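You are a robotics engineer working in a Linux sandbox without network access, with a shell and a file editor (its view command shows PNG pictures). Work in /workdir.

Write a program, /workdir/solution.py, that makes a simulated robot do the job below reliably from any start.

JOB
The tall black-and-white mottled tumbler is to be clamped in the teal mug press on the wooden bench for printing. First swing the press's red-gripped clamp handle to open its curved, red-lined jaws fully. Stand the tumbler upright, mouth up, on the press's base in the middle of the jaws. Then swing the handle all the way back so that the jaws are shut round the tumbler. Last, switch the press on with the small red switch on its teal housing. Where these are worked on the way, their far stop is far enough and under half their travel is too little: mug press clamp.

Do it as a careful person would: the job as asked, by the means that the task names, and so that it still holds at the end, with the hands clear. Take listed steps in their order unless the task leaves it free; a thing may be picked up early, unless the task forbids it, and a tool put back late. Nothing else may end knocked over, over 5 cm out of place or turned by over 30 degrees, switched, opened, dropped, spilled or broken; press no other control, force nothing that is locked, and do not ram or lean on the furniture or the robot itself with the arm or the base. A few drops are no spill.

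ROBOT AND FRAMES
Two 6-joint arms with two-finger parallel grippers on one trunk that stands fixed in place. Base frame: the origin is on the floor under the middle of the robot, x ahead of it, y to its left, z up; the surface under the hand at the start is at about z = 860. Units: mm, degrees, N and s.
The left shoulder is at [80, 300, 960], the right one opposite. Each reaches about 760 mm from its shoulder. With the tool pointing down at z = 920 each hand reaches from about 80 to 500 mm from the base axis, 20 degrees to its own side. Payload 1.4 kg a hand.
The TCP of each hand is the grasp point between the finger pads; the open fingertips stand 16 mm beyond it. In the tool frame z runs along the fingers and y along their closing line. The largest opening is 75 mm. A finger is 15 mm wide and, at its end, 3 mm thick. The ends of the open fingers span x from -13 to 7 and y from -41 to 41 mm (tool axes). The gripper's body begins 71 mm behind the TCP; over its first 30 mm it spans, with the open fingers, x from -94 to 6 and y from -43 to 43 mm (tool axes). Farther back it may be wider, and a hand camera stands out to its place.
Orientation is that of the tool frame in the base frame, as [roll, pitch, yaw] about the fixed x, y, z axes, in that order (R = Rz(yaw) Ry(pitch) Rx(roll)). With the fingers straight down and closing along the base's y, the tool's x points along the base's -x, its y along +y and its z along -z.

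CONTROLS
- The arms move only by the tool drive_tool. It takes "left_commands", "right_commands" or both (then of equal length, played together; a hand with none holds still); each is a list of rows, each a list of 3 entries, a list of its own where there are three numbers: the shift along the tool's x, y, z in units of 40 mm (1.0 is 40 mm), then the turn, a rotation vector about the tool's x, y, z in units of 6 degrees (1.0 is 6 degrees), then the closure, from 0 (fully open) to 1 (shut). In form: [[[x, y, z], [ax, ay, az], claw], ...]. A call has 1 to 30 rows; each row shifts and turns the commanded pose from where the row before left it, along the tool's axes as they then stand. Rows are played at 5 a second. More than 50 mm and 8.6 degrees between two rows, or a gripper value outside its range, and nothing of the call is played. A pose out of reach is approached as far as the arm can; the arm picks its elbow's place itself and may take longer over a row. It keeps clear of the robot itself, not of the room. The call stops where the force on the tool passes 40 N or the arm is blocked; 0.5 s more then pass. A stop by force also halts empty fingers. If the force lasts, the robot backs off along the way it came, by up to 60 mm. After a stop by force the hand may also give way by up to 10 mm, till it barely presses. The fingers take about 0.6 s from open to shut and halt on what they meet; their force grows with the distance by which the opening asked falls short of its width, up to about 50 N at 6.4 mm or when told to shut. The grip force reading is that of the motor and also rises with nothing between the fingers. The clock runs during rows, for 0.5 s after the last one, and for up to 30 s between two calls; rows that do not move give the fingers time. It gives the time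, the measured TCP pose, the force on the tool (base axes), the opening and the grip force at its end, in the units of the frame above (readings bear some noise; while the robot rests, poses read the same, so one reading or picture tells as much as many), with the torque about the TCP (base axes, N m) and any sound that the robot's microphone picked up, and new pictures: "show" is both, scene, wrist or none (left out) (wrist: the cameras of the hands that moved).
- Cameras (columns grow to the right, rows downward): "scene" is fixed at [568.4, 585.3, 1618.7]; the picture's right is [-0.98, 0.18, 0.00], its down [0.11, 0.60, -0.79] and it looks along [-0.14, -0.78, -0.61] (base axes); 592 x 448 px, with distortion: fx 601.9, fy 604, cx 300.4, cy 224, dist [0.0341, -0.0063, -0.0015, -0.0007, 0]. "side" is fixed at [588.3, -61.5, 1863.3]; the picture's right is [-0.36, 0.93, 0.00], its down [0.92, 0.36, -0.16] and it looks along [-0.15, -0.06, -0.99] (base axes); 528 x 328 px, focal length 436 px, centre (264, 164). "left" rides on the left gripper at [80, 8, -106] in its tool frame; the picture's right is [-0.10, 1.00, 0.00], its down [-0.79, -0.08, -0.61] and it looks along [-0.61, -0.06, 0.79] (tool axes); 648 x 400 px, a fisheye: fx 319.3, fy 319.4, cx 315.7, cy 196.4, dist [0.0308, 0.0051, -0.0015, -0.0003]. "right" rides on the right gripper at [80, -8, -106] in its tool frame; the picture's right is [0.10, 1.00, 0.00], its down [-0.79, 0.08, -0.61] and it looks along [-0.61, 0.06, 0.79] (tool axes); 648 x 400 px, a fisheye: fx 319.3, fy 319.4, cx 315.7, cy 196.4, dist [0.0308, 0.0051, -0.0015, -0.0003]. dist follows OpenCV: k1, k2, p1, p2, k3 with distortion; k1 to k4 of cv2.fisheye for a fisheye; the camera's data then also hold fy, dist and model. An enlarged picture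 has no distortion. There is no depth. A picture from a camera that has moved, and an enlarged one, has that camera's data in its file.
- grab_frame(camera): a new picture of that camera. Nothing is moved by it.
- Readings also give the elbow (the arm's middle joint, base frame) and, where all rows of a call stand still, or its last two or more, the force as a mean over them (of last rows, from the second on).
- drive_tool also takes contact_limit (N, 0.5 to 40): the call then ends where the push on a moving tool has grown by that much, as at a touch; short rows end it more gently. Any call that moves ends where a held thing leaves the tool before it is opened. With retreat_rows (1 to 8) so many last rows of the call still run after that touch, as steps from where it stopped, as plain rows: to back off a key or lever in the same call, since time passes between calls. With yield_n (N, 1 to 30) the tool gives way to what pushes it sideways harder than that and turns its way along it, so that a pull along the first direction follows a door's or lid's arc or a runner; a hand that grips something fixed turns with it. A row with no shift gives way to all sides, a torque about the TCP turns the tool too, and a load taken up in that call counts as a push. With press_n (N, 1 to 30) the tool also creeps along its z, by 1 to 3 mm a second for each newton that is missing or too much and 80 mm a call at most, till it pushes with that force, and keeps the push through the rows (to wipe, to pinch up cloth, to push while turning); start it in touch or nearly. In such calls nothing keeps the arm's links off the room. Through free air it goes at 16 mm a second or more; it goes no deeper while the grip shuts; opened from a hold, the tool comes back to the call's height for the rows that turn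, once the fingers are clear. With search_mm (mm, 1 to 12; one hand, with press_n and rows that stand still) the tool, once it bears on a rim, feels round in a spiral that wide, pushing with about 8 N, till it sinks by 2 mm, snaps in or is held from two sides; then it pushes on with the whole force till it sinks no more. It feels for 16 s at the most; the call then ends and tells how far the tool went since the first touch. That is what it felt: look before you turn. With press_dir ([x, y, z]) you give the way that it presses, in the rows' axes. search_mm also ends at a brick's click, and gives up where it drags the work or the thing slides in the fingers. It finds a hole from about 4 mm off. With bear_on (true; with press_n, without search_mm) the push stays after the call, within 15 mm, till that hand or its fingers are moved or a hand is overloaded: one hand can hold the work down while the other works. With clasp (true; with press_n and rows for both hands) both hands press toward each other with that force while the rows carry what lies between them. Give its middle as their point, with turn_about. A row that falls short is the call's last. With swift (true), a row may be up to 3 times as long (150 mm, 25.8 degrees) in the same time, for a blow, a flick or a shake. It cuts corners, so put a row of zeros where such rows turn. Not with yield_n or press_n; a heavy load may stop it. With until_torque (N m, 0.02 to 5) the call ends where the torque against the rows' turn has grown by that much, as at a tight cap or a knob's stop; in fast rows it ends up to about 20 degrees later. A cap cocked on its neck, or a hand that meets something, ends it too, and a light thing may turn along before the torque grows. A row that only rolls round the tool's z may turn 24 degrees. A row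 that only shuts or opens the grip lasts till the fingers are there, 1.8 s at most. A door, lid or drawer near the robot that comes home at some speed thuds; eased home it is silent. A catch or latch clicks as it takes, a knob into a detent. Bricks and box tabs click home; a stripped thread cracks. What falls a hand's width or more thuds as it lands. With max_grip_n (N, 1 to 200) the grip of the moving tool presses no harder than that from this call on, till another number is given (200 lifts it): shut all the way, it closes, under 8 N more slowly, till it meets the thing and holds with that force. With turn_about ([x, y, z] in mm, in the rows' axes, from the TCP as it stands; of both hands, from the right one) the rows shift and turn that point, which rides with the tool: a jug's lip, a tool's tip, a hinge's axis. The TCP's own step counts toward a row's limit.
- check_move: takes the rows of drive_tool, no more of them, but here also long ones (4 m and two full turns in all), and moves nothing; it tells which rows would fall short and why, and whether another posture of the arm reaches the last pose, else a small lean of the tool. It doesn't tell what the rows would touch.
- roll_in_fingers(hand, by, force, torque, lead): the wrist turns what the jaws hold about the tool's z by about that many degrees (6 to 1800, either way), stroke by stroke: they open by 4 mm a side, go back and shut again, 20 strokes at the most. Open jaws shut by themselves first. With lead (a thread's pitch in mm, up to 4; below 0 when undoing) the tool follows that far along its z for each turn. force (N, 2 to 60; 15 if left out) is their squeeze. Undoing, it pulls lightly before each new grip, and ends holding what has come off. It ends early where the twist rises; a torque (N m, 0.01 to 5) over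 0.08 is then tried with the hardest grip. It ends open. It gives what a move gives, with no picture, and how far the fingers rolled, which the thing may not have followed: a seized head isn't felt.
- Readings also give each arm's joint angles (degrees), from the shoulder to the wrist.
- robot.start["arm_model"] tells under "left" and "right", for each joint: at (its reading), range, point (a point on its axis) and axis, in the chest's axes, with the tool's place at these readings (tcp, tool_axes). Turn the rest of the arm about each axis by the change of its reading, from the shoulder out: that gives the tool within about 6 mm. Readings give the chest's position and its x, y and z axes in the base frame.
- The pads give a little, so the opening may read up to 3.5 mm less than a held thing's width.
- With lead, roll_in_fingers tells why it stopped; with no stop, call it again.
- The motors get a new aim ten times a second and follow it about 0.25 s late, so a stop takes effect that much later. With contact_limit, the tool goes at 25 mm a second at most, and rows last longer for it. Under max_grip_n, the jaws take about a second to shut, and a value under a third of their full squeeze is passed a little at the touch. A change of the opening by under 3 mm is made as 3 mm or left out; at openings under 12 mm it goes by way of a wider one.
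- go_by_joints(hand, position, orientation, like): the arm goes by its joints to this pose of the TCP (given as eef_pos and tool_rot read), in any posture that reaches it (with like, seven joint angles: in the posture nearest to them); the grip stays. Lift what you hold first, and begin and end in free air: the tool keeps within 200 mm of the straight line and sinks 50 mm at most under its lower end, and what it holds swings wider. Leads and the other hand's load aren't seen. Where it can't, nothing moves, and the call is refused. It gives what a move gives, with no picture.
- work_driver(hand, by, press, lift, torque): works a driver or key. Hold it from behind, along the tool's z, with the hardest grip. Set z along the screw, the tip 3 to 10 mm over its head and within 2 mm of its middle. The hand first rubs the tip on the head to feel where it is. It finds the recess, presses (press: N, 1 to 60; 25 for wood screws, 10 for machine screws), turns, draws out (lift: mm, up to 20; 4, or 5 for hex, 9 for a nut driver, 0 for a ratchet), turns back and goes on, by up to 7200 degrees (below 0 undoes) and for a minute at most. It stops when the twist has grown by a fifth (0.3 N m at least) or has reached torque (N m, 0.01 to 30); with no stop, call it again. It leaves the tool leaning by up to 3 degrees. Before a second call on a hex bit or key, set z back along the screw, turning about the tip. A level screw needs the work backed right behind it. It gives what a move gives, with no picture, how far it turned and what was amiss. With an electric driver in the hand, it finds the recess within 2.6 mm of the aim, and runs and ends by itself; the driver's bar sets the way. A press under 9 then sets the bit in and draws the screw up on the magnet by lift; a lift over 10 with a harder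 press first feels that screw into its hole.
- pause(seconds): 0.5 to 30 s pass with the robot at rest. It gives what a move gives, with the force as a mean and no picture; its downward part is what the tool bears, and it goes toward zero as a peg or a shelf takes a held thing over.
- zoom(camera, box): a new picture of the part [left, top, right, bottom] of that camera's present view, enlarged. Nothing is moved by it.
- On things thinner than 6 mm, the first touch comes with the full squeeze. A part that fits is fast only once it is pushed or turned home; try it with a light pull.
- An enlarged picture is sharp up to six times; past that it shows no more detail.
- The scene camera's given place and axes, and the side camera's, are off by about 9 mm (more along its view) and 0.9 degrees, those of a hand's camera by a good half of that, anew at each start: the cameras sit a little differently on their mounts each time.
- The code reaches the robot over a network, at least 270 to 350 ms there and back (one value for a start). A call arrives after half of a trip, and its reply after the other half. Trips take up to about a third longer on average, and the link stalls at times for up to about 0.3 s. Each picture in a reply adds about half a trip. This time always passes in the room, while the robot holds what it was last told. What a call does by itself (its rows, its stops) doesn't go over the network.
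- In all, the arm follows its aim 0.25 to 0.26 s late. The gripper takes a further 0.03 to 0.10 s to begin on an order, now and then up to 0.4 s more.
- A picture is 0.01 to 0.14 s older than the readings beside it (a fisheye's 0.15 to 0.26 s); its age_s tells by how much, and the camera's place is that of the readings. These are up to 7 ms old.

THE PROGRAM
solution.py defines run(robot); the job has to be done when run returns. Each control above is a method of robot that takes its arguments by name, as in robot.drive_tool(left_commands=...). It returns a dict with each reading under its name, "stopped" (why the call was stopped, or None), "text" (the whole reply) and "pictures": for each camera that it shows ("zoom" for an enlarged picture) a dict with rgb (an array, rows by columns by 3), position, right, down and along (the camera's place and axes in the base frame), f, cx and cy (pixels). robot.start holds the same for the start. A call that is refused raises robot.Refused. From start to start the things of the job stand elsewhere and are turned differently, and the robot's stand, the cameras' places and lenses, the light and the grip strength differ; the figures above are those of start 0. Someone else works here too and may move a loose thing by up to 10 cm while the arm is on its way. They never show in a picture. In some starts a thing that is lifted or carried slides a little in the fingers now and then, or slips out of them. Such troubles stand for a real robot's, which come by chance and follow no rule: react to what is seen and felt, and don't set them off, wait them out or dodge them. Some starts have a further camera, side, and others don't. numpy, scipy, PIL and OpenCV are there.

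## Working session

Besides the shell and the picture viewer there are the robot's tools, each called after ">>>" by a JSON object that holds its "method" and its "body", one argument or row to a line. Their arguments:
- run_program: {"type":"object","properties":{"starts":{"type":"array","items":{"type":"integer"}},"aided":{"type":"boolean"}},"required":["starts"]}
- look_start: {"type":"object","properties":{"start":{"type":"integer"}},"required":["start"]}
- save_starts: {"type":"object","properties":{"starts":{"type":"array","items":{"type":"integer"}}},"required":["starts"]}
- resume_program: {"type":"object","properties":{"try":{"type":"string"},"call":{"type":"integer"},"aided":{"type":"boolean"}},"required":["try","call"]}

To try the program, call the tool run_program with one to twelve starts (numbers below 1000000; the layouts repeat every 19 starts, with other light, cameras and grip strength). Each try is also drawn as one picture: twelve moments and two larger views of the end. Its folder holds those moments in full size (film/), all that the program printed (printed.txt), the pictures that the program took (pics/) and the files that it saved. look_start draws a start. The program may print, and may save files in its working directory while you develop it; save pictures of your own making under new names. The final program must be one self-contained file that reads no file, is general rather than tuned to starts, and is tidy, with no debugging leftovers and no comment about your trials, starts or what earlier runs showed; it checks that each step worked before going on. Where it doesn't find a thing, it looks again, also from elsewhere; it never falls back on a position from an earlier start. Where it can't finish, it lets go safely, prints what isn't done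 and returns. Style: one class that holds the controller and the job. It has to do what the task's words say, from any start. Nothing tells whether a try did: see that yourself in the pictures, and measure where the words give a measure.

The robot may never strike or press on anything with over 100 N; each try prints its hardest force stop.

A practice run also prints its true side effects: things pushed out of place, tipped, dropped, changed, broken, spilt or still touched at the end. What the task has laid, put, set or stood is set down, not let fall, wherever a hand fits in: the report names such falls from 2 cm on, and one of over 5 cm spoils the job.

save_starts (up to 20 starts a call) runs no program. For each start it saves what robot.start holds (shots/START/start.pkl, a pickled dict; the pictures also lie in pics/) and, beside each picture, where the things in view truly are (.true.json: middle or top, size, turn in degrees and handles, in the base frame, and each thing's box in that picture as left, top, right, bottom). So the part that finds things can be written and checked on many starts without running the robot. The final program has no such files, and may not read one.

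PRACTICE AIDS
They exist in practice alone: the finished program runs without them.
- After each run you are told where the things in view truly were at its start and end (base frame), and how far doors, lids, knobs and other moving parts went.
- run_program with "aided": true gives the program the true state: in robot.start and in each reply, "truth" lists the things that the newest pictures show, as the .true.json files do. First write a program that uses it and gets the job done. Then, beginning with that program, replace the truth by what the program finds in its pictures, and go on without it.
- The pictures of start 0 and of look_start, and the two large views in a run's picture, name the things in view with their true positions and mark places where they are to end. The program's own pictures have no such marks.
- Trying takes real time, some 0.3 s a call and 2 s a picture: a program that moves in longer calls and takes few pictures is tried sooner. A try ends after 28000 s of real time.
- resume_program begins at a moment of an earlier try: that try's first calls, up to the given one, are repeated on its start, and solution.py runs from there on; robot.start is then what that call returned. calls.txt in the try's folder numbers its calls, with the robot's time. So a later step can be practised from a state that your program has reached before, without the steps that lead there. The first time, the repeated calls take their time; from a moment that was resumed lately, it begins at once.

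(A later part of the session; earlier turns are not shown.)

>>> {"method": "run_program", "body": {
  "starts": [2000,2001,2002,2003,2004,2005,2006,2007,2008,2009]
}}

```text
start 2000: the program ran to its end; ended at 246 s after 104 calls; force stops 0; side effects: none; picture: runs/041_start2000/film.png
truly, at the start (base frame, mm): mug press clamp middle [613.0, -125.0, 928.0], turned to 0.0 degrees (shut 0.0, open 40.0); tall tumbler middle [412.0, -239.0, 965.0], turned -113.0 degrees; mug press cuff top [640.0, -160.0, 882.0], turned -90.0 degrees; mug press power switch middle [560.0, -288.0, 912.0], turned to -0.0 degrees (shut 0.0, open 44.0); jar candle middle [497.0, 412.0, 900.0], turned -12.0 degrees; craft paint bottle middle [585.0, 370.0, 907.0], turned -160.0 degrees; badge blank middle [440.0, 100.0, 864.0], turned 90.0 degrees; craft bench column 3 top drawer middle [542.0, 275.0, 706.0], slid to 0.0 (shut 0.0, open 410.0); badge blank middle [515.0, 100.0, 864.0], turned 90.0 degrees; badge press middle [635.0, 230.0, 922.0], turned -90.0 degrees; badge blank middle [590.0, 100.0, 864.0], turned 90.0 degrees; twine spool middle [667.0, 389.0, 890.0], turned -154.0 degrees; tag engraver start button middle [564.0, 550.0, 913.0], slid to -0.0 (shut 0.0, open 3.0); cat treat box middle [592.0, -626.0, 925.0], turned 106.0 degrees; mug press middle [660.0, -200.0, 935.0], turned -90.0 degrees; craft bench column 4 top drawer middle [547.0, -171.0, 727.0], slid to 0.0 (shut 0.0, open 410.0)
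truly, at the end (base frame, mm): mug press clamp middle [613.0, -125.0, 928.0], turned to 0.0 degrees (shut 0.0, open 40.0); tall tumbler middle [638.0, -166.0, 987.0], turned -108.0 degrees; mug press cuff top [640.0, -160.0, 882.0], turned -90.0 degrees; mug press power switch middle [560.0, -288.0, 920.0], turned to 44.0 degrees (shut 0.0, open 44.0); jar candle middle [497.0, 412.0, 900.0], turned -12.0 degrees; craft paint bottle middle [585.0, 370.0, 907.0], turned -160.0 degrees; badge blank middle [440.0, 100.0, 864.0], turned 90.0 degrees; craft bench column 3 top drawer middle [542.0, 275.0, 706.0], slid to 0.0 (shut 0.0, open 410.0); badge blank middle [515.0, 100.0, 864.0], turned 90.0 degrees; badge press middle [635.0, 230.0, 922.0], turned -90.0 degrees; badge blank middle [590.0, 100.0, 864.0], turned 90.0 degrees; twine spool middle [667.0, 389.0, 890.0], turned -154.0 degrees; tag engraver start button middle [564.0, 550.0, 913.0], slid to -0.0 (shut 0.0, open 3.0); badge press lever middle [691.0, 230.0, 1084.0], turned to -0.0 degrees (shut 0.0, open 65.0); pet tag middle [430.0, 660.0, 861.0], turned -90.0 degrees; mug press middle [660.0, -200.0, 935.0], turned -90.0 degrees
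truly, parts that move: mug press clamp turns from 0 (shut) to 40 (open) degrees: 0 at the start, 0 to 40 on the way, 0 at the end; mug press power switch turns from 0 (shut) to 44 (open) degrees: -0 at the start, -0 to 44 on the way, 44 at the end; craft bench column 3 top drawer slides from 0 (shut) to 410 (open) mm: 0 at the start, 0 to 0 on the way, 0 at the end; tag engraver start button slides from 0 (shut) to 3 (open) mm: -0 at the start, -0 to -0 on the way, -0 at the end; craft bench column 4 top drawer slides from 0 (shut) to 410 (open) mm: 0 at the start, 0 to 0 on the way, 0 at the end; badge press lever turns from 0 (shut) to 65 (open) degrees: -0 at the start, -0 to -0 on the way, -0 at the end
The tumbler is clamped in the press, and the press is on.

start 2001: the program ran to its end; ended at 259 s after 108 calls; force stops 0; side effects: none; picture: runs/041_start2001/film.png
truly, at the start (base frame, mm): mug press clamp middle [613.0, -125.0, 928.0], turned to 0.0 degrees (shut 0.0, open 40.0); tall tumbler middle [394.0, -223.0, 965.0], turned -47.0 degrees; mug press cuff top [640.0, -160.0, 882.0], turned -90.0 degrees; mug press power switch middle [560.0, -288.0, 912.0], turned to -0.0 degrees (shut 0.0, open 44.0); jar candle middle [497.0, 412.0, 900.0], turned -12.0 degrees; craft paint bottle middle [585.0, 370.0, 907.0], turned -160.0 degrees; badge blank middle [440.0, 100.0, 864.0], turned 90.0 degrees; badge blank middle [515.0, 100.0, 864.0], turned 90.0 degrees; craft bench column 3 top drawer middle [542.0, 275.0, 706.0], slid to 0.0 (shut 0.0, open 410.0); badge press middle [635.0, 230.0, 922.0], turned -90.0 degrees; badge blank middle [590.0, 100.0, 864.0], turned 90.0 degrees; twine spool middle [667.0, 389.0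, 890.0], turned -154.0 degrees; tag engraver start button middle [564.0, 550.0, 913.0], slid to -0.0 (shut 0.0, open 3.0); cat treat box middle [592.0, -626.0, 925.0], turned 106.0 degrees; mug press middle [660.0, -200.0, 935.0], turned -90.0 degrees; craft bench column 4 top drawer middle [547.0, -171.0, 727.0], slid to 0.0 (shut 0.0, open 410.0)
truly, at the end (base frame, mm): mug press clamp middle [613.0, -126.0, 928.0], turned to 0.0 degrees (shut 0.0, open 40.0); tall tumbler middle [637.0, -165.0, 987.0], turned -49.0 degrees; mug press cuff top [640.0, -160.0, 882.0], turned -90.0 degrees; mug press power switch middle [560.0, -288.0, 920.0], turned to 44.0 degrees (shut 0.0, open 44.0); jar candle middle [497.0, 412.0, 900.0], turned -12.0 degrees; craft paint bottle middle [585.0, 370.0, 907.0], turned -160.0 degrees; badge blank middle [440.0, 100.0, 864.0], turned 90.0 degrees; badge blank middle [515.0, 100.0, 864.0], turned 90.0 degrees; craft bench column 3 top drawer middle [542.0, 275.0, 706.0], slid to 0.0 (shut 0.0, open 410.0); badge press middle [635.0, 230.0, 922.0], turned -90.0 degrees; badge blank middle [590.0, 100.0, 864.0], turned 90.0 degrees; twine spool middle [667.0, 389.0, 890.0], turned -154.0 degrees; tag engraver start button middle [564.0, 550.0, 913.0], slid to -0.0 (shut 0.0, open 3.0); badge press lever middle [691.0, 230.0, 1084.0], turned to -0.0 degrees (shut 0.0, open 65.0); pet tag middle [430.0, 660.0, 861.0], turned -90.0 degrees; mug press middle [660.0, -200.0, 935.0], turned -90.0 degrees
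truly, parts that move: mug press clamp turns from 0 (shut) to 40 (open) degrees: 0 at the start, 0 to 40 on the way, 0 at the end; mug press power switch turns from 0 (shut) to 44 (open) degrees: -0 at the start, -0 to 44 on the way, 44 at the end; craft bench column 3 top drawer slides from 0 (shut) to 410 (open) mm: 0 at the start, 0 to 0 on the way, 0 at the end; tag engraver start button slides from 0 (shut) to 3 (open) mm: -0 at the start, -0 to -0 on the way, -0 at the end; craft bench column 4 top drawer slides from 0 (shut) to 410 (open) mm: 0 at the start, 0 to 0 on the way, 0 at the end; badge press lever turns from 0 (shut) to 65 (open) degrees: -0 at the start, -0 to -0 on the way, -0 at the end; air purifier door turns from 0 (shut) to 110 (open) degrees: 0 at the start, 0 to 0 on the way, 0 at the end
The tumbler is clamped in the press, and the press is on.

start 2002: the program ran to its end; ended at 250 s after 102 calls; force stops 0; side effects: none; picture: runs/041_start2002/film.png
truly, at the start (base frame, mm): mug press clamp middle [613.0, -125.0, 928.0], turned to 0.0 degrees (shut 0.0, open 40.0); tall tumbler middle [454.0, -72.0, 965.0], turned -96.0 degrees; mug press cuff top [640.0, -160.0, 882.0], turned -90.0 degrees; mug press power switch middle [560.0, -288.0, 912.0], turned to -0.0 degrees (shut 0.0, open 44.0); jar candle middle [497.0, 412.0, 900.0], turned -12.0 degrees; craft paint bottle middle [585.0, 370.0, 907.0], turned -160.0 degrees; badge blank middle [440.0, 100.0, 864.0], turned 90.0 degrees; craft bench column 3 top drawer middle [542.0, 275.0, 706.0], slid to 0.0 (shut 0.0, open 410.0); badge blank middle [515.0, 100.0, 864.0], turned 90.0 degrees; craft bench column 4 top drawer middle [547.0, -171.0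, 727.0], slid to 0.0 (shut 0.0, open 410.0); badge press middle [635.0, 230.0, 922.0], turned -90.0 degrees; mug press middle [660.0, -200.0, 935.0], turned -90.0 degrees; badge blank middle [590.0, 100.0, 864.0], turned 90.0 degrees; twine spool middle [667.0, 389.0, 890.0], turned -154.0 degrees; tag engraver start button middle [564.0, 550.0, 913.0], slid to -0.0 (shut 0.0, open 3.0); pet tag middle [430.0, 660.0, 861.0], turned -90.0 degrees
truly, at the end (base frame, mm): mug press clamp middle [613.0, -125.0, 928.0], turned to 0.0 degrees (shut 0.0, open 40.0); tall tumbler middle [638.0, -167.0, 987.0], turned -106.0 degrees; mug press cuff top [640.0, -160.0, 882.0], turned -90.0 degrees; mug press power switch middle [560.0, -288.0, 920.0], turned to 44.0 degrees (shut 0.0, open 44.0); jar candle middle [497.0, 412.0, 900.0], turned -12.0 degrees; craft paint bottle middle [585.0, 370.0, 907.0], turned -160.0 degrees; badge blank middle [440.0, 100.0, 864.0], turned 90.0 degrees; craft bench column 3 top drawer middle [542.0, 275.0, 706.0], slid to 0.0 (shut 0.0, open 410.0); badge blank middle [515.0, 100.0, 864.0], turned 90.0 degrees; badge press middle [635.0, 230.0, 922.0], turned -90.0 degrees; badge blank middle [590.0, 100.0, 864.0], turned 90.0 degrees; twine spool middle [667.0, 389.0, 890.0], turned -154.0 degrees; tag engraver start button middle [564.0, 550.0, 913.0], slid to -0.0 (shut 0.0, open 3.0); pet tag middle [430.0, 660.0, 861.0], turned -90.0 degrees; badge press lever middle [691.0, 230.0, 1084.0], turned to -0.0 degrees (shut 0.0, open 65.0); mug press middle [660.0, -200.0, 935.0], turned -90.0 degrees
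truly, parts that move: mug press clamp turns from 0 (shut) to 40 (open) degrees: 0 at the start, 0 to 40 on the way, 0 at the end; mug press power switch turns from 0 (shut) to 44 (open) degrees: -0 at the start, -0 to 44 on the way, 44 at the end; craft bench column 3 top drawer slides from 0 (shut) to 410 (open) mm: 0 at the start, 0 to 0 on the way, 0 at the end; craft bench column 4 top drawer slides from 0 (shut) to 410 (open) mm: 0 at the start, 0 to 0 on the way, 0 at the end; tag engraver start button slides from 0 (shut) to 3 (open) mm: -0 at the start, -0 to -0 on the way, -0 at the end; badge press lever turns from 0 (shut) to 65 (open) degrees: -0 at the start, -0 to -0 on the way, -0 at the end
The tumbler is clamped in the press, and the press is on.

start 2003: the program ran to its end; ended at 255 s after 108 calls; force stops 0; side effects: none; picture: runs/041_start2003/film.png
truly, at the start (base frame, mm): mug press clamp middle [613.0, -125.0, 928.0], turned to 0.0 degrees (shut 0.0, open 40.0); tall tumbler middle [479.0, -192.0, 965.0], turned 36.0 degrees; mug press cuff top [640.0, -160.0, 882.0], turned -90.0 degrees; mug press power switch middle [560.0, -288.0, 912.0], turned to -0.0 degrees (shut 0.0, open 44.0); jar candle middle [497.0, 412.0, 900.0], turned -12.0 degrees; craft paint bottle middle [585.0, 370.0, 907.0], turned -160.0 degrees; badge blank middle [440.0, 100.0, 864.0], turned 90.0 degrees; craft bench column 3 top drawer middle [542.0, 275.0, 706.0], slid to 0.0 (shut 0.0, open 410.0); badge blank middle [515.0, 100.0, 864.0], turned 90.0 degrees; craft bench column 4 top drawer middle [547.0, -171.0, 727.0], slid to 0.0 (shut 0.0, open 410.0); badge press middle [635.0, 230.0, 922.0], turned -90.0 degrees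; mug press middle [660.0, -200.0, 935.0], turned -90.0 degrees; badge blank middle [590.0, 100.0, 864.0], turned 90.0 degrees; twine spool middle [667.0, 389.0, 890.0], turned -154.0 degrees; tag engraver start button middle [564.0, 550.0, 913.0], slid to -0.0 (shut 0.0, open 3.0); badge press lever middle [691.0, 230.0, 1084.0], turned to -0.0 degrees (shut 0.0, open 65.0)
truly, at the end (base frame, mm): mug press clamp middle [613.0, -125.0, 928.0], turned to 0.0 degrees (shut 0.0, open 40.0); tall tumbler middle [638.0, -166.0, 987.0], turned 37.0 degrees; mug press cuff top [640.0, -160.0, 882.0], turned -90.0 degrees; mug press power switch middle [560.0, -288.0, 920.0], turned to 44.0 degrees (shut 0.0, open 44.0); jar candle middle [497.0, 412.0, 900.0], turned -12.0 degrees; craft paint bottle middle [585.0, 370.0, 907.0], turned -160.0 degrees; badge blank middle [440.0, 100.0, 864.0], turned 90.0 degrees; craft bench column 3 top drawer middle [542.0, 275.0, 706.0], slid to 0.0 (shut 0.0, open 410.0); badge blank middle [515.0, 100.0, 864.0], turned 90.0 degrees; badge press middle [635.0, 230.0, 922.0], turned -90.0 degrees; badge blank middle [590.0, 100.0, 864.0], turned 90.0 degrees; twine spool middle [667.0, 389.0, 890.0], turned -154.0 degrees; tag engraver start button middle [564.0, 550.0, 913.0], slid to -0.0 (shut 0.0, open 3.0); badge press lever middle [691.0, 230.0, 1084.0], turned to -0.0 degrees (shut 0.0, open 65.0); mug press middle [660.0, -200.0, 935.0], turned -90.0 degrees; craft bench column 3 second drawer middle [542.0, 275.0, 523.0], slid to 0.0 (shut 0.0, open 410.0)
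truly, parts that move: mug press clamp turns from 0 (shut) to 40 (open) degrees: 0 at the start, 0 to 40 on the way, 0 at the end; mug press power switch turns from 0 (shut) to 44 (open) degrees: -0 at the start, -0 to 44 on the way, 44 at the end; craft bench column 3 top drawer slides from 0 (shut) to 410 (open) mm: 0 at the start, 0 to 0 on the way, 0 at the end; craft bench column 4 top drawer slides from 0 (shut) to 410 (open) mm: 0 at the start, 0 to 0 on the way, 0 at the end; tag engraver start button slides from 0 (shut) to 3 (open) mm: -0 at the start, -0 to -0 on the way, -0 at the end; badge press lever turns from 0 (shut) to 65 (open) degrees: -0 at the start, -0 to -0 on the way, -0 at the end; craft bench column 3 second drawer slides from 0 (shut) to 410 (open) mm: 0 at the start, 0 to 0 on the way, 0 at the end
The tumbler is clamped in the press, and the press is on.

start 2004: the program ran to its end; ended at 250 s after 104 calls; force stops 0; side effects: none; picture: runs/041_start2004/film.png
truly, at the start (base frame, mm): mug press clamp middle [663.0, -125.0, 928.0], turned to 0.0 degrees (shut 0.0, open 40.0); tall tumbler middle [440.0, -239.0, 965.0], turned 79.0 degrees; mug press cuff top [690.0, -160.0, 882.0], turned -90.0 degrees; mug press power switch middle [610.0, -288.0, 912.0], turned to -0.0 degrees (shut 0.0, open 44.0); jar candle middle [547.0, 412.0, 900.0], turned -12.0 degrees; badge blank middle [490.0, 100.0, 864.0], turned 90.0 degrees; mug press middle [710.0, -200.0, 935.0], turned -90.0 degrees; craft bench column 4 top drawer middle [597.0, -171.0, 727.0], slid to 0.0 (shut 0.0, open 410.0); craft paint bottle middle [635.0, 370.0, 907.0], turned -160.0 degrees; badge blank middle [565.0, 100.0, 864.0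], turned 90.0 degrees; craft bench column 3 top drawer middle [592.0, 275.0, 706.0], slid to 0.0 (shut 0.0, open 410.0); badge press middle [685.0, 230.0, 922.0], turned -90.0 degrees; badge blank middle [640.0, 100.0, 864.0], turned 90.0 degrees; twine spool middle [717.0, 389.0, 890.0], turned -154.0 degrees; tag engraver start button middle [614.0, 550.0, 913.0], slid to -0.0 (shut 0.0, open 3.0); craft bench column 4 second drawer middle [597.0, -171.0, 580.0], slid to 0.0 (shut 0.0, open 410.0)
truly, at the end (base frame, mm): mug press clamp middle [663.0, -126.0, 928.0], turned to 0.0 degrees (shut 0.0, open 40.0); tall tumbler middle [689.0, -166.0, 987.0], turned 82.0 degrees; mug press cuff top [690.0, -160.0, 882.0], turned -90.0 degrees; mug press power switch middle [610.0, -288.0, 920.0], turned to 44.0 degrees (shut 0.0, open 44.0); jar candle middle [547.0, 412.0, 900.0], turned -12.0 degrees; badge blank middle [490.0, 100.0, 864.0], turned 90.0 degrees; craft paint bottle middle [635.0, 370.0, 907.0], turned -160.0 degrees; badge blank middle [565.0, 100.0, 864.0], turned 90.0 degrees; craft bench column 3 top drawer middle [592.0, 275.0, 706.0], slid to 0.0 (shut 0.0, open 410.0); badge press middle [685.0, 230.0, 922.0], turned -90.0 degrees; badge blank middle [640.0, 100.0, 864.0], turned 90.0 degrees; twine spool middle [717.0, 389.0, 890.0], turned -154.0 degrees; tag engraver start button middle [614.0, 550.0, 913.0], slid to -0.0 (shut 0.0, open 3.0); pet tag middle [480.0, 660.0, 861.0], turned -90.0 degrees; badge press lever middle [741.0, 230.0, 1084.0], turned to -0.0 degrees (shut 0.0, open 65.0); mug press middle [710.0, -200.0, 935.0], turned -90.0 degrees
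truly, parts that move: mug press clamp turns from 0 (shut) to 40 (open) degrees: 0 at the start, 0 to 40 on the way, 0 at the end; mug press power switch turns from 0 (shut) to 44 (open) degrees: -0 at the start, -0 to 44 on the way, 44 at the end; craft bench column 4 top drawer slides from 0 (shut) to 410 (open) mm: 0 at the start, 0 to 0 on the way, 0 at the end; craft bench column 3 top drawer slides from 0 (shut) to 410 (open) mm: 0 at the start, 0 to 0 on the way, 0 at the end; tag engraver start button slides from 0 (shut) to 3 (open) mm: -0 at the start, -0 to -0 on the way, -0 at the end; craft bench column 4 second drawer slides from 0 (shut) to 410 (open) mm: 0 at the start, 0 to 0 on the way, 0 at the end; badge press lever turns from 0 (shut) to 65 (open) degrees: -0 at the start, -0 to -0 on the way, -0 at the end
The tumbler is clamped in the press, and the press is on.

start 2005: the program ran to its end; ended at 253 s after 106 calls; force stops 0; side effects: none; picture: runs/041_start2005/film.png
truly, at the start (base frame, mm): mug press clamp middle [613.0, -125.0, 928.0], turned to 0.0 degrees (shut 0.0, open 40.0); tall tumbler middle [359.0, -179.0, 965.0], turned -27.0 degrees; mug press cuff top [640.0, -160.0, 882.0], turned -90.0 degrees; mug press power switch middle [560.0, -288.0, 912.0], turned to -0.0 degrees (shut 0.0, open 44.0); jar candle middle [497.0, 412.0, 900.0], turned -12.0 degrees; craft paint bottle middle [585.0, 370.0, 907.0], turned -160.0 degrees; badge blank middle [440.0, 100.0, 864.0], turned 90.0 degrees; badge blank middle [515.0, 100.0, 864.0], turned 90.0 degrees; craft bench column 3 top drawer middle [542.0, 275.0, 706.0], slid to 0.0 (shut 0.0, open 410.0); craft bench column 4 top drawer middle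 [547.0, -171.0, 727.0], slid to 0.0 (shut 0.0, open 410.0); badge press middle [635.0, 230.0, 922.0], turned -90.0 degrees; mug press middle [660.0, -200.0, 935.0], turned -90.0 degrees; badge blank middle [590.0, 100.0, 864.0], turned 90.0 degrees; twine spool middle [667.0, 389.0, 890.0], turned -154.0 degrees; tag engraver start button middle [564.0, 550.0, 913.0], slid to -0.0 (shut 0.0, open 3.0); badge press lever middle [691.0, 230.0, 1084.0], turned to -0.0 degrees (shut 0.0, open 65.0)
truly, at the end (base frame, mm): mug press clamp middle [613.0, -125.0, 928.0], turned to 0.0 degrees (shut 0.0, open 40.0); tall tumbler middle [637.0, -165.0, 987.0], turned -39.0 degrees; mug press cuff top [640.0, -160.0, 882.0], turned -90.0 degrees; mug press power switch middle [560.0, -288.0, 920.0], turned to 44.0 degrees (shut 0.0, open 44.0); jar candle middle [497.0, 412.0, 900.0], turned -12.0 degrees; craft paint bottle middle [585.0, 370.0, 907.0], turned -160.0 degrees; badge blank middle [440.0, 100.0, 864.0], turned 90.0 degrees; badge blank middle [515.0, 100.0, 864.0], turned 90.0 degrees; craft bench column 3 top drawer middle [542.0, 275.0, 706.0], slid to 0.0 (shut 0.0, open 410.0); badge press middle [635.0, 230.0, 922.0], turned -90.0 degrees; badge blank middle [590.0, 100.0, 864.0], turned 90.0 degrees; twine spool middle [667.0, 389.0, 890.0], turned -154.0 degrees; tag engraver start button middle [564.0, 550.0, 913.0], slid to -0.0 (shut 0.0, open 3.0); badge press lever middle [691.0, 230.0, 1084.0], turned to -0.0 degrees (shut 0.0, open 65.0); mug press middle [660.0, -200.0, 935.0], turned -90.0 degrees; craft bench column 3 second drawer middle [542.0, 275.0, 523.0], slid to 0.0 (shut 0.0, open 410.0)
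truly, parts that move: mug press clamp turns from 0 (shut) to 40 (open) degrees: 0 at the start, 0 to 40 on the way, 0 at the end; mug press power switch turns from 0 (shut) to 44 (open) degrees: -0 at the start, -0 to 44 on the way, 44 at the end; craft bench column 3 top drawer slides from 0 (shut) to 410 (open) mm: 0 at the start, 0 to 0 on the way, 0 at the end; craft bench column 4 top drawer slides from 0 (shut) to 410 (open) mm: 0 at the start, 0 to 0 on the way, 0 at the end; tag engraver start button slides from 0 (shut) to 3 (open) mm: -0 at the start, -0 to -0 on the way, -0 at the end; badge press lever turns from 0 (shut) to 65 (open) degrees: -0 at the start, -0 to -0 on the way, -0 at the end; craft bench column 3 second drawer slides from 0 (shut) to 410 (open) mm: 0 at the start, 0 to 0 on the way, 0 at the end
The tumbler is clamped in the press, and the press is on.

start 2006: the program ran to its end; ended at 253 s after 105 calls; force stops 0; side effects: none; picture: runs/041_start2006/film.png
truly, at the start (base frame, mm): mug press clamp middle [613.0, -125.0, 928.0], turned to 0.0 degrees (shut 0.0, open 40.0); tall tumbler middle [443.0, -168.0, 965.0], turned 64.0 degrees; mug press cuff top [640.0, -160.0, 882.0], turned -90.0 degrees; mug press power switch middle [560.0, -288.0, 912.0], turned to -0.0 degrees (shut 0.0, open 44.0); jar candle middle [497.0, 412.0, 900.0], turned -12.0 degrees; craft paint bottle middle [585.0, 370.0, 907.0], turned -160.0 degrees; badge blank middle [440.0, 100.0, 864.0], turned 90.0 degrees; craft bench column 3 top drawer middle [542.0, 275.0, 706.0], slid to 0.0 (shut 0.0, open 410.0); badge blank middle [515.0, 100.0, 864.0], turned 90.0 degrees; craft bench column 4 top drawer middle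 [547.0, -171.0, 727.0], slid to 0.0 (shut 0.0, open 410.0); badge press middle [635.0, 230.0, 922.0], turned -90.0 degrees; mug press middle [660.0, -200.0, 935.0], turned -90.0 degrees; badge blank middle [590.0, 100.0, 864.0], turned 90.0 degrees; twine spool middle [667.0, 389.0, 890.0], turned -154.0 degrees; tag engraver start button middle [564.0, 550.0, 913.0], slid to -0.0 (shut 0.0, open 3.0); badge press lever middle [691.0, 230.0, 1084.0], turned to -0.0 degrees (shut 0.0, open 65.0)
truly, at the end (base frame, mm): mug press clamp middle [613.0, -125.0, 928.0], turned to 0.0 degrees (shut 0.0, open 40.0); tall tumbler middle [638.0, -166.0, 987.0], turned 58.0 degrees; mug press cuff top [640.0, -160.0, 882.0], turned -90.0 degrees; mug press power switch middle [560.0, -288.0, 920.0], turned to 44.0 degrees (shut 0.0, open 44.0); jar candle middle [497.0, 412.0, 900.0], turned -12.0 degrees; craft paint bottle middle [585.0, 370.0, 907.0], turned -160.0 degrees; badge blank middle [440.0, 100.0, 864.0], turned 90.0 degrees; craft bench column 3 top drawer middle [542.0, 275.0, 706.0], slid to 0.0 (shut 0.0, open 410.0); badge blank middle [515.0, 100.0, 864.0], turned 90.0 degrees; badge press middle [635.0, 230.0, 922.0], turned -90.0 degrees; badge blank middle [590.0, 100.0, 864.0], turned 90.0 degrees; twine spool middle [667.0, 389.0, 890.0], turned -154.0 degrees; tag engraver start button middle [564.0, 550.0, 913.0], slid to -0.0 (shut 0.0, open 3.0); badge press lever middle [691.0, 230.0, 1084.0], turned to -0.0 degrees (shut 0.0, open 65.0); mug press middle [660.0, -200.0, 935.0], turned -90.0 degrees; craft bench column 3 second drawer middle [542.0, 275.0, 523.0], slid to 0.0 (shut 0.0, open 410.0)
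truly, parts that move: mug press clamp turns from 0 (shut) to 40 (open) degrees: 0 at the start, 0 to 40 on the way, 0 at the end; mug press power switch turns from 0 (shut) to 44 (open) degrees: -0 at the start, -0 to 44 on the way, 44 at the end; craft bench column 3 top drawer slides from 0 (shut) to 410 (open) mm: 0 at the start, 0 to 0 on the way, 0 at the end; craft bench column 4 top drawer slides from 0 (shut) to 410 (open) mm: 0 at the start, 0 to 0 on the way, 0 at the end; tag engraver start button slides from 0 (shut) to 3 (open) mm: -0 at the start, -0 to -0 on the way, -0 at the end; badge press lever turns from 0 (shut) to 65 (open) degrees: -0 at the start, -0 to -0 on the way, -0 at the end; craft bench column 3 second drawer slides from 0 (shut) to 410 (open) mm: 0 at the start, 0 to 0 on the way, 0 at the end
The tumbler is clamped in the press, and the press is on.

start 2007: the program ran to its end; ended at 241 s after 104 calls; force stops 0; side effects: none; picture: runs/041_start2007/film.png
truly, at the start (base frame, mm): mug press clamp middle [613.0, -125.0, 928.0], turned to 0.0 degrees (shut 0.0, open 40.0); tall tumbler middle [393.0, -64.0, 965.0], turned 149.0 degrees; mug press cuff top [640.0, -160.0, 882.0], turned -90.0 degrees; mug press power switch middle [560.0, -288.0, 912.0], turned to -0.0 degrees (shut 0.0, open 44.0); jar candle middle [497.0, 412.0, 900.0], turned -12.0 degrees; craft paint bottle middle [585.0, 370.0, 907.0], turned -160.0 degrees; badge blank middle [440.0, 100.0, 864.0], turned 90.0 degrees; craft bench column 3 top drawer middle [542.0, 275.0, 706.0], slid to 0.0 (shut 0.0, open 410.0); badge blank middle [515.0, 100.0, 864.0], turned 90.0 degrees; craft bench column 4 top drawer middle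 [547.0, -171.0, 727.0], slid to 0.0 (shut 0.0, open 410.0); badge press middle [635.0, 230.0, 922.0], turned -90.0 degrees; mug press middle [660.0, -200.0, 935.0], turned -90.0 degrees; badge blank middle [590.0, 100.0, 864.0], turned 90.0 degrees; twine spool middle [667.0, 389.0, 890.0], turned -154.0 degrees; tag engraver start button middle [564.0, 550.0, 913.0], slid to -0.0 (shut 0.0, open 3.0); pet tag middle [430.0, 660.0, 861.0], turned -90.0 degrees
truly, at the end (base frame, mm): mug press clamp middle [613.0, -125.0, 928.0], turned to 0.0 degrees (shut 0.0, open 40.0); tall tumbler middle [639.0, -165.0, 987.0], turned 127.0 degrees; mug press cuff top [640.0, -160.0, 882.0], turned -90.0 degrees; mug press power switch middle [560.0, -288.0, 920.0], turned to 44.0 degrees (shut 0.0, open 44.0); jar candle middle [497.0, 412.0, 900.0], turned -12.0 degrees; craft paint bottle middle [585.0, 370.0, 907.0], turned -160.0 degrees; badge blank middle [440.0, 100.0, 864.0], turned 90.0 degrees; craft bench column 3 top drawer middle [542.0, 275.0, 706.0], slid to 0.0 (shut 0.0, open 410.0); badge blank middle [515.0, 100.0, 864.0], turned 90.0 degrees; badge press middle [635.0, 230.0, 922.0], turned -90.0 degrees; badge blank middle [590.0, 100.0, 864.0], turned 90.0 degrees; twine spool middle [667.0, 389.0, 890.0], turned -154.0 degrees; tag engraver start button middle [564.0, 550.0, 913.0], slid to -0.0 (shut 0.0, open 3.0); pet tag middle [430.0, 660.0, 861.0], turned -90.0 degrees; badge press lever middle [691.0, 230.0, 1084.0], turned to -0.0 degrees (shut 0.0, open 65.0); mug press middle [660.0, -200.0, 935.0], turned -90.0 degrees
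truly, parts that move: mug press clamp turns from 0 (shut) to 40 (open) degrees: 0 at the start, 0 to 40 on the way, 0 at the end; mug press power switch turns from 0 (shut) to 44 (open) degrees: -0 at the start, -0 to 44 on the way, 44 at the end; craft bench column 3 top drawer slides from 0 (shut) to 410 (open) mm: 0 at the start, 0 to 0 on the way, 0 at the end; craft bench column 4 top drawer slides from 0 (shut) to 410 (open) mm: 0 at the start, 0 to 0 on the way, 0 at the end; tag engraver start button slides from 0 (shut) to 3 (open) mm: -0 at the start, -0 to -0 on the way, -0 at the end; badge press lever turns from 0 (shut) to 65 (open) degrees: -0 at the start, -0 to -0 on the way, -0 at the end
The tumbler is clamped in the press, and the press is on.

start 2008: the program ran to its end; ended at 242 s after 102 calls; force stops 0; side effects: none; picture: runs/041_start2008/film.png
truly, at the start (base frame, mm): mug press clamp middle [663.0, -125.0, 928.0], turned to 0.0 degrees (shut 0.0, open 40.0); tall tumbler middle [460.0, -138.0, 965.0], turned 58.0 degrees; mug press cuff top [690.0, -160.0, 882.0], turned -90.0 degrees; mug press power switch middle [610.0, -288.0, 912.0], turned to -0.0 degrees (shut 0.0, open 44.0); jar candle middle [547.0, 412.0, 900.0], turned -12.0 degrees; badge blank middle [490.0, 100.0, 864.0], turned 90.0 degrees; craft paint bottle middle [635.0, 370.0, 907.0], turned -160.0 degrees; badge blank middle [565.0, 100.0, 864.0], turned 90.0 degrees; craft bench column 3 top drawer middle [592.0, 275.0, 706.0], slid to 0.0 (shut 0.0, open 410.0); craft bench column 4 top drawer middle [597.0, -171.0, 727.0], slid to 0.0 (shut 0.0, open 410.0); badge press middle [685.0, 230.0, 922.0], turned -90.0 degrees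; badge blank middle [640.0, 100.0, 864.0], turned 90.0 degrees; mug press middle [710.0, -200.0, 935.0], turned -90.0 degrees; tag engraver start button middle [614.0, 550.0, 913.0], slid to -0.0 (shut 0.0, open 3.0); twine spool middle [717.0, 389.0, 890.0], turned -154.0 degrees; pet tag middle [480.0, 660.0, 861.0], turned -90.0 degrees
truly, at the end (base frame, mm): mug press clamp middle [663.0, -126.0, 928.0], turned to 0.0 degrees (shut 0.0, open 40.0); tall tumbler middle [688.0, -167.0, 987.0], turned 45.0 degrees; mug press cuff top [690.0, -160.0, 882.0], turned -90.0 degrees; mug press power switch middle [610.0, -288.0, 920.0], turned to 44.0 degrees (shut 0.0, open 44.0); jar candle middle [547.0, 412.0, 900.0], turned -12.0 degrees; badge blank middle [490.0, 100.0, 864.0], turned 90.0 degrees; craft paint bottle middle [635.0, 370.0, 907.0], turned -160.0 degrees; badge blank middle [565.0, 100.0, 864.0], turned 90.0 degrees; craft bench column 3 top drawer middle [592.0, 275.0, 706.0], slid to 0.0 (shut 0.0, open 410.0); badge press middle [685.0, 230.0, 922.0], turned -90.0 degrees; badge blank middle [640.0, 100.0, 864.0], turned 90.0 degrees; tag engraver start button middle [614.0, 550.0, 913.0], slid to -0.0 (shut 0.0, open 3.0); twine spool middle [717.0, 389.0, 890.0], turned -154.0 degrees; pet tag middle [480.0, 660.0, 861.0], turned -90.0 degrees; badge press lever middle [741.0, 230.0, 1084.0], turned to -0.0 degrees (shut 0.0, open 65.0); craft bench column 3 second drawer middle [592.0, 275.0, 523.0], slid to 0.0 (shut 0.0, open 410.0)
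truly, parts that move: mug press clamp turns from 0 (shut) to 40 (open) degrees: 0 at the start, 0 to 39.8 on the way, 0 at the end; mug press power switch turns from 0 (shut) to 44 (open) degrees: -0 at the start, -0 to 44 on the way, 44 at the end; craft bench column 3 top drawer slides from 0 (shut) to 410 (open) mm: 0 at the start, 0 to 0 on the way, 0 at the end; craft bench column 4 top drawer slides from 0 (shut) to 410 (open) mm: 0 at the start, 0 to 0 on the way, 0 at the end; tag engraver start button slides from 0 (shut) to 3 (open) mm: -0 at the start, -0 to -0 on the way, -0 at the end; badge press lever turns from 0 (shut) to 65 (open) degrees: -0 at the start, -0 to -0 on the way, -0 at the end; craft bench column 3 second drawer slides from 0 (shut) to 410 (open) mm: 0 at the start, 0 to 0 on the way, 0 at the end
The tumbler is clamped in the press, and the press is on.

start 2009: the program ran to its end; ended at 254 s after 105 calls; force stops 0; side effects: none; picture: runs/041_start2009/film.png
truly, at the start (base frame, mm): mug press clamp middle [663.0, -125.0, 928.0], turned to 0.0 degrees (shut 0.0, open 40.0); tall tumbler middle [502.0, -140.0, 965.0], turned 3.0 degrees; mug press cuff top [690.0, -160.0, 882.0], turned -90.0 degrees; mug press power switch middle [610.0, -288.0, 912.0], turned to -0.0 degrees (shut 0.0, open 44.0); jar candle middle [547.0, 412.0, 900.0], turned -12.0 degrees; badge blank middle [490.0, 100.0, 864.0], turned 90.0 degrees; craft paint bottle middle [635.0, 370.0, 907.0], turned -160.0 degrees; badge blank middle [565.0, 100.0, 864.0], turned 90.0 degrees; craft bench column 3 top drawer middle [592.0, 275.0, 706.0], slid to 0.0 (shut 0.0, open 410.0); craft bench column 4 top drawer middle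 [597.0, -171.0, 727.0], slid to 0.0 (shut 0.0, open 410.0); badge press middle [685.0, 230.0, 922.0], turned -90.0 degrees; badge blank middle [640.0, 100.0, 864.0], turned 90.0 degrees; mug press middle [710.0, -200.0, 935.0], turned -90.0 degrees; twine spool middle [717.0, 389.0, 890.0], turned -154.0 degrees; tag engraver start button middle [614.0, 550.0, 913.0], slid to -0.0 (shut 0.0, open 3.0); pet tag middle [480.0, 660.0, 861.0], turned -90.0 degrees
truly, at the end (base frame, mm): mug press clamp middle [663.0, -125.0, 928.0], turned to 0.0 degrees (shut 0.0, open 40.0); tall tumbler middle [690.0, -166.0, 987.0], turned -6.0 degrees; mug press cuff top [690.0, -160.0, 882.0], turned -90.0 degrees; mug press power switch middle [610.0, -288.0, 920.0], turned to 44.0 degrees (shut 0.0, open 44.0); jar candle middle [547.0, 412.0, 900.0], turned -12.0 degrees; badge blank middle [490.0, 100.0, 864.0], turned 90.0 degrees; craft paint bottle middle [635.0, 370.0, 907.0], turned -160.0 degrees; badge blank middle [565.0, 100.0, 864.0], turned 90.0 degrees; craft bench column 3 top drawer middle [592.0, 275.0, 706.0], slid to 0.0 (shut 0.0, open 410.0); badge press middle [685.0, 230.0, 922.0], turned -90.0 degrees; badge blank middle [640.0, 100.0, 864.0], turned 90.0 degrees; twine spool middle [717.0, 389.0, 890.0], turned -154.0 degrees; tag engraver start button middle [614.0, 550.0, 913.0], slid to -0.0 (shut 0.0, open 3.0); pet tag middle [480.0, 660.0, 861.0], turned -90.0 degrees; badge press lever middle [741.0, 230.0, 1084.0], turned to -0.0 degrees (shut 0.0, open 65.0); craft bench column 3 second drawer middle [592.0, 275.0, 523.0], slid to 0.0 (shut 0.0, open 410.0)
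truly, parts that move: mug press clamp turns from 0 (shut) to 40 (open) degrees: 0 at the start, 0 to 40 on the way, 0 at the end; mug press power switch turns from 0 (shut) to 44 (open) degrees: -0 at the start, -0 to 44 on the way, 44 at the end; craft bench column 3 top drawer slides from 0 (shut) to 410 (open) mm: 0 at the start, 0 to 0 on the way, 0 at the end; craft bench column 4 top drawer slides from 0 (shut) to 410 (open) mm: 0 at the start, 0 to 0 on the way, 0 at the end; tag engraver start button slides from 0 (shut) to 3 (open) mm: -0 at the start, -0 to -0 on the way, -0 at the end; badge press lever turns from 0 (shut) to 65 (open) degrees: -0 at the start, -0 to -0 on the way, -0 at the end; craft bench column 3 second drawer slides from 0 (shut) to 410 (open) mm: 0 at the start, 0 to 0 on the way, 0 at the end
The tumbler is clamped in the press, and the press is on.
```

```bash
cd /workdir && cmp solution.py solution_clean_v9.py && echo same && wc -l solution.py && ls runs | tail -15
```

```text
same
1288 solution.py
040_start205
040_start212
040_start216
040_start237
040_start244
041_start2000
041_start2001
041_start2002
041_start2003
041_start2004
041_start2005
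041_start2006
041_start2007
041_start2008
041_start2009
```

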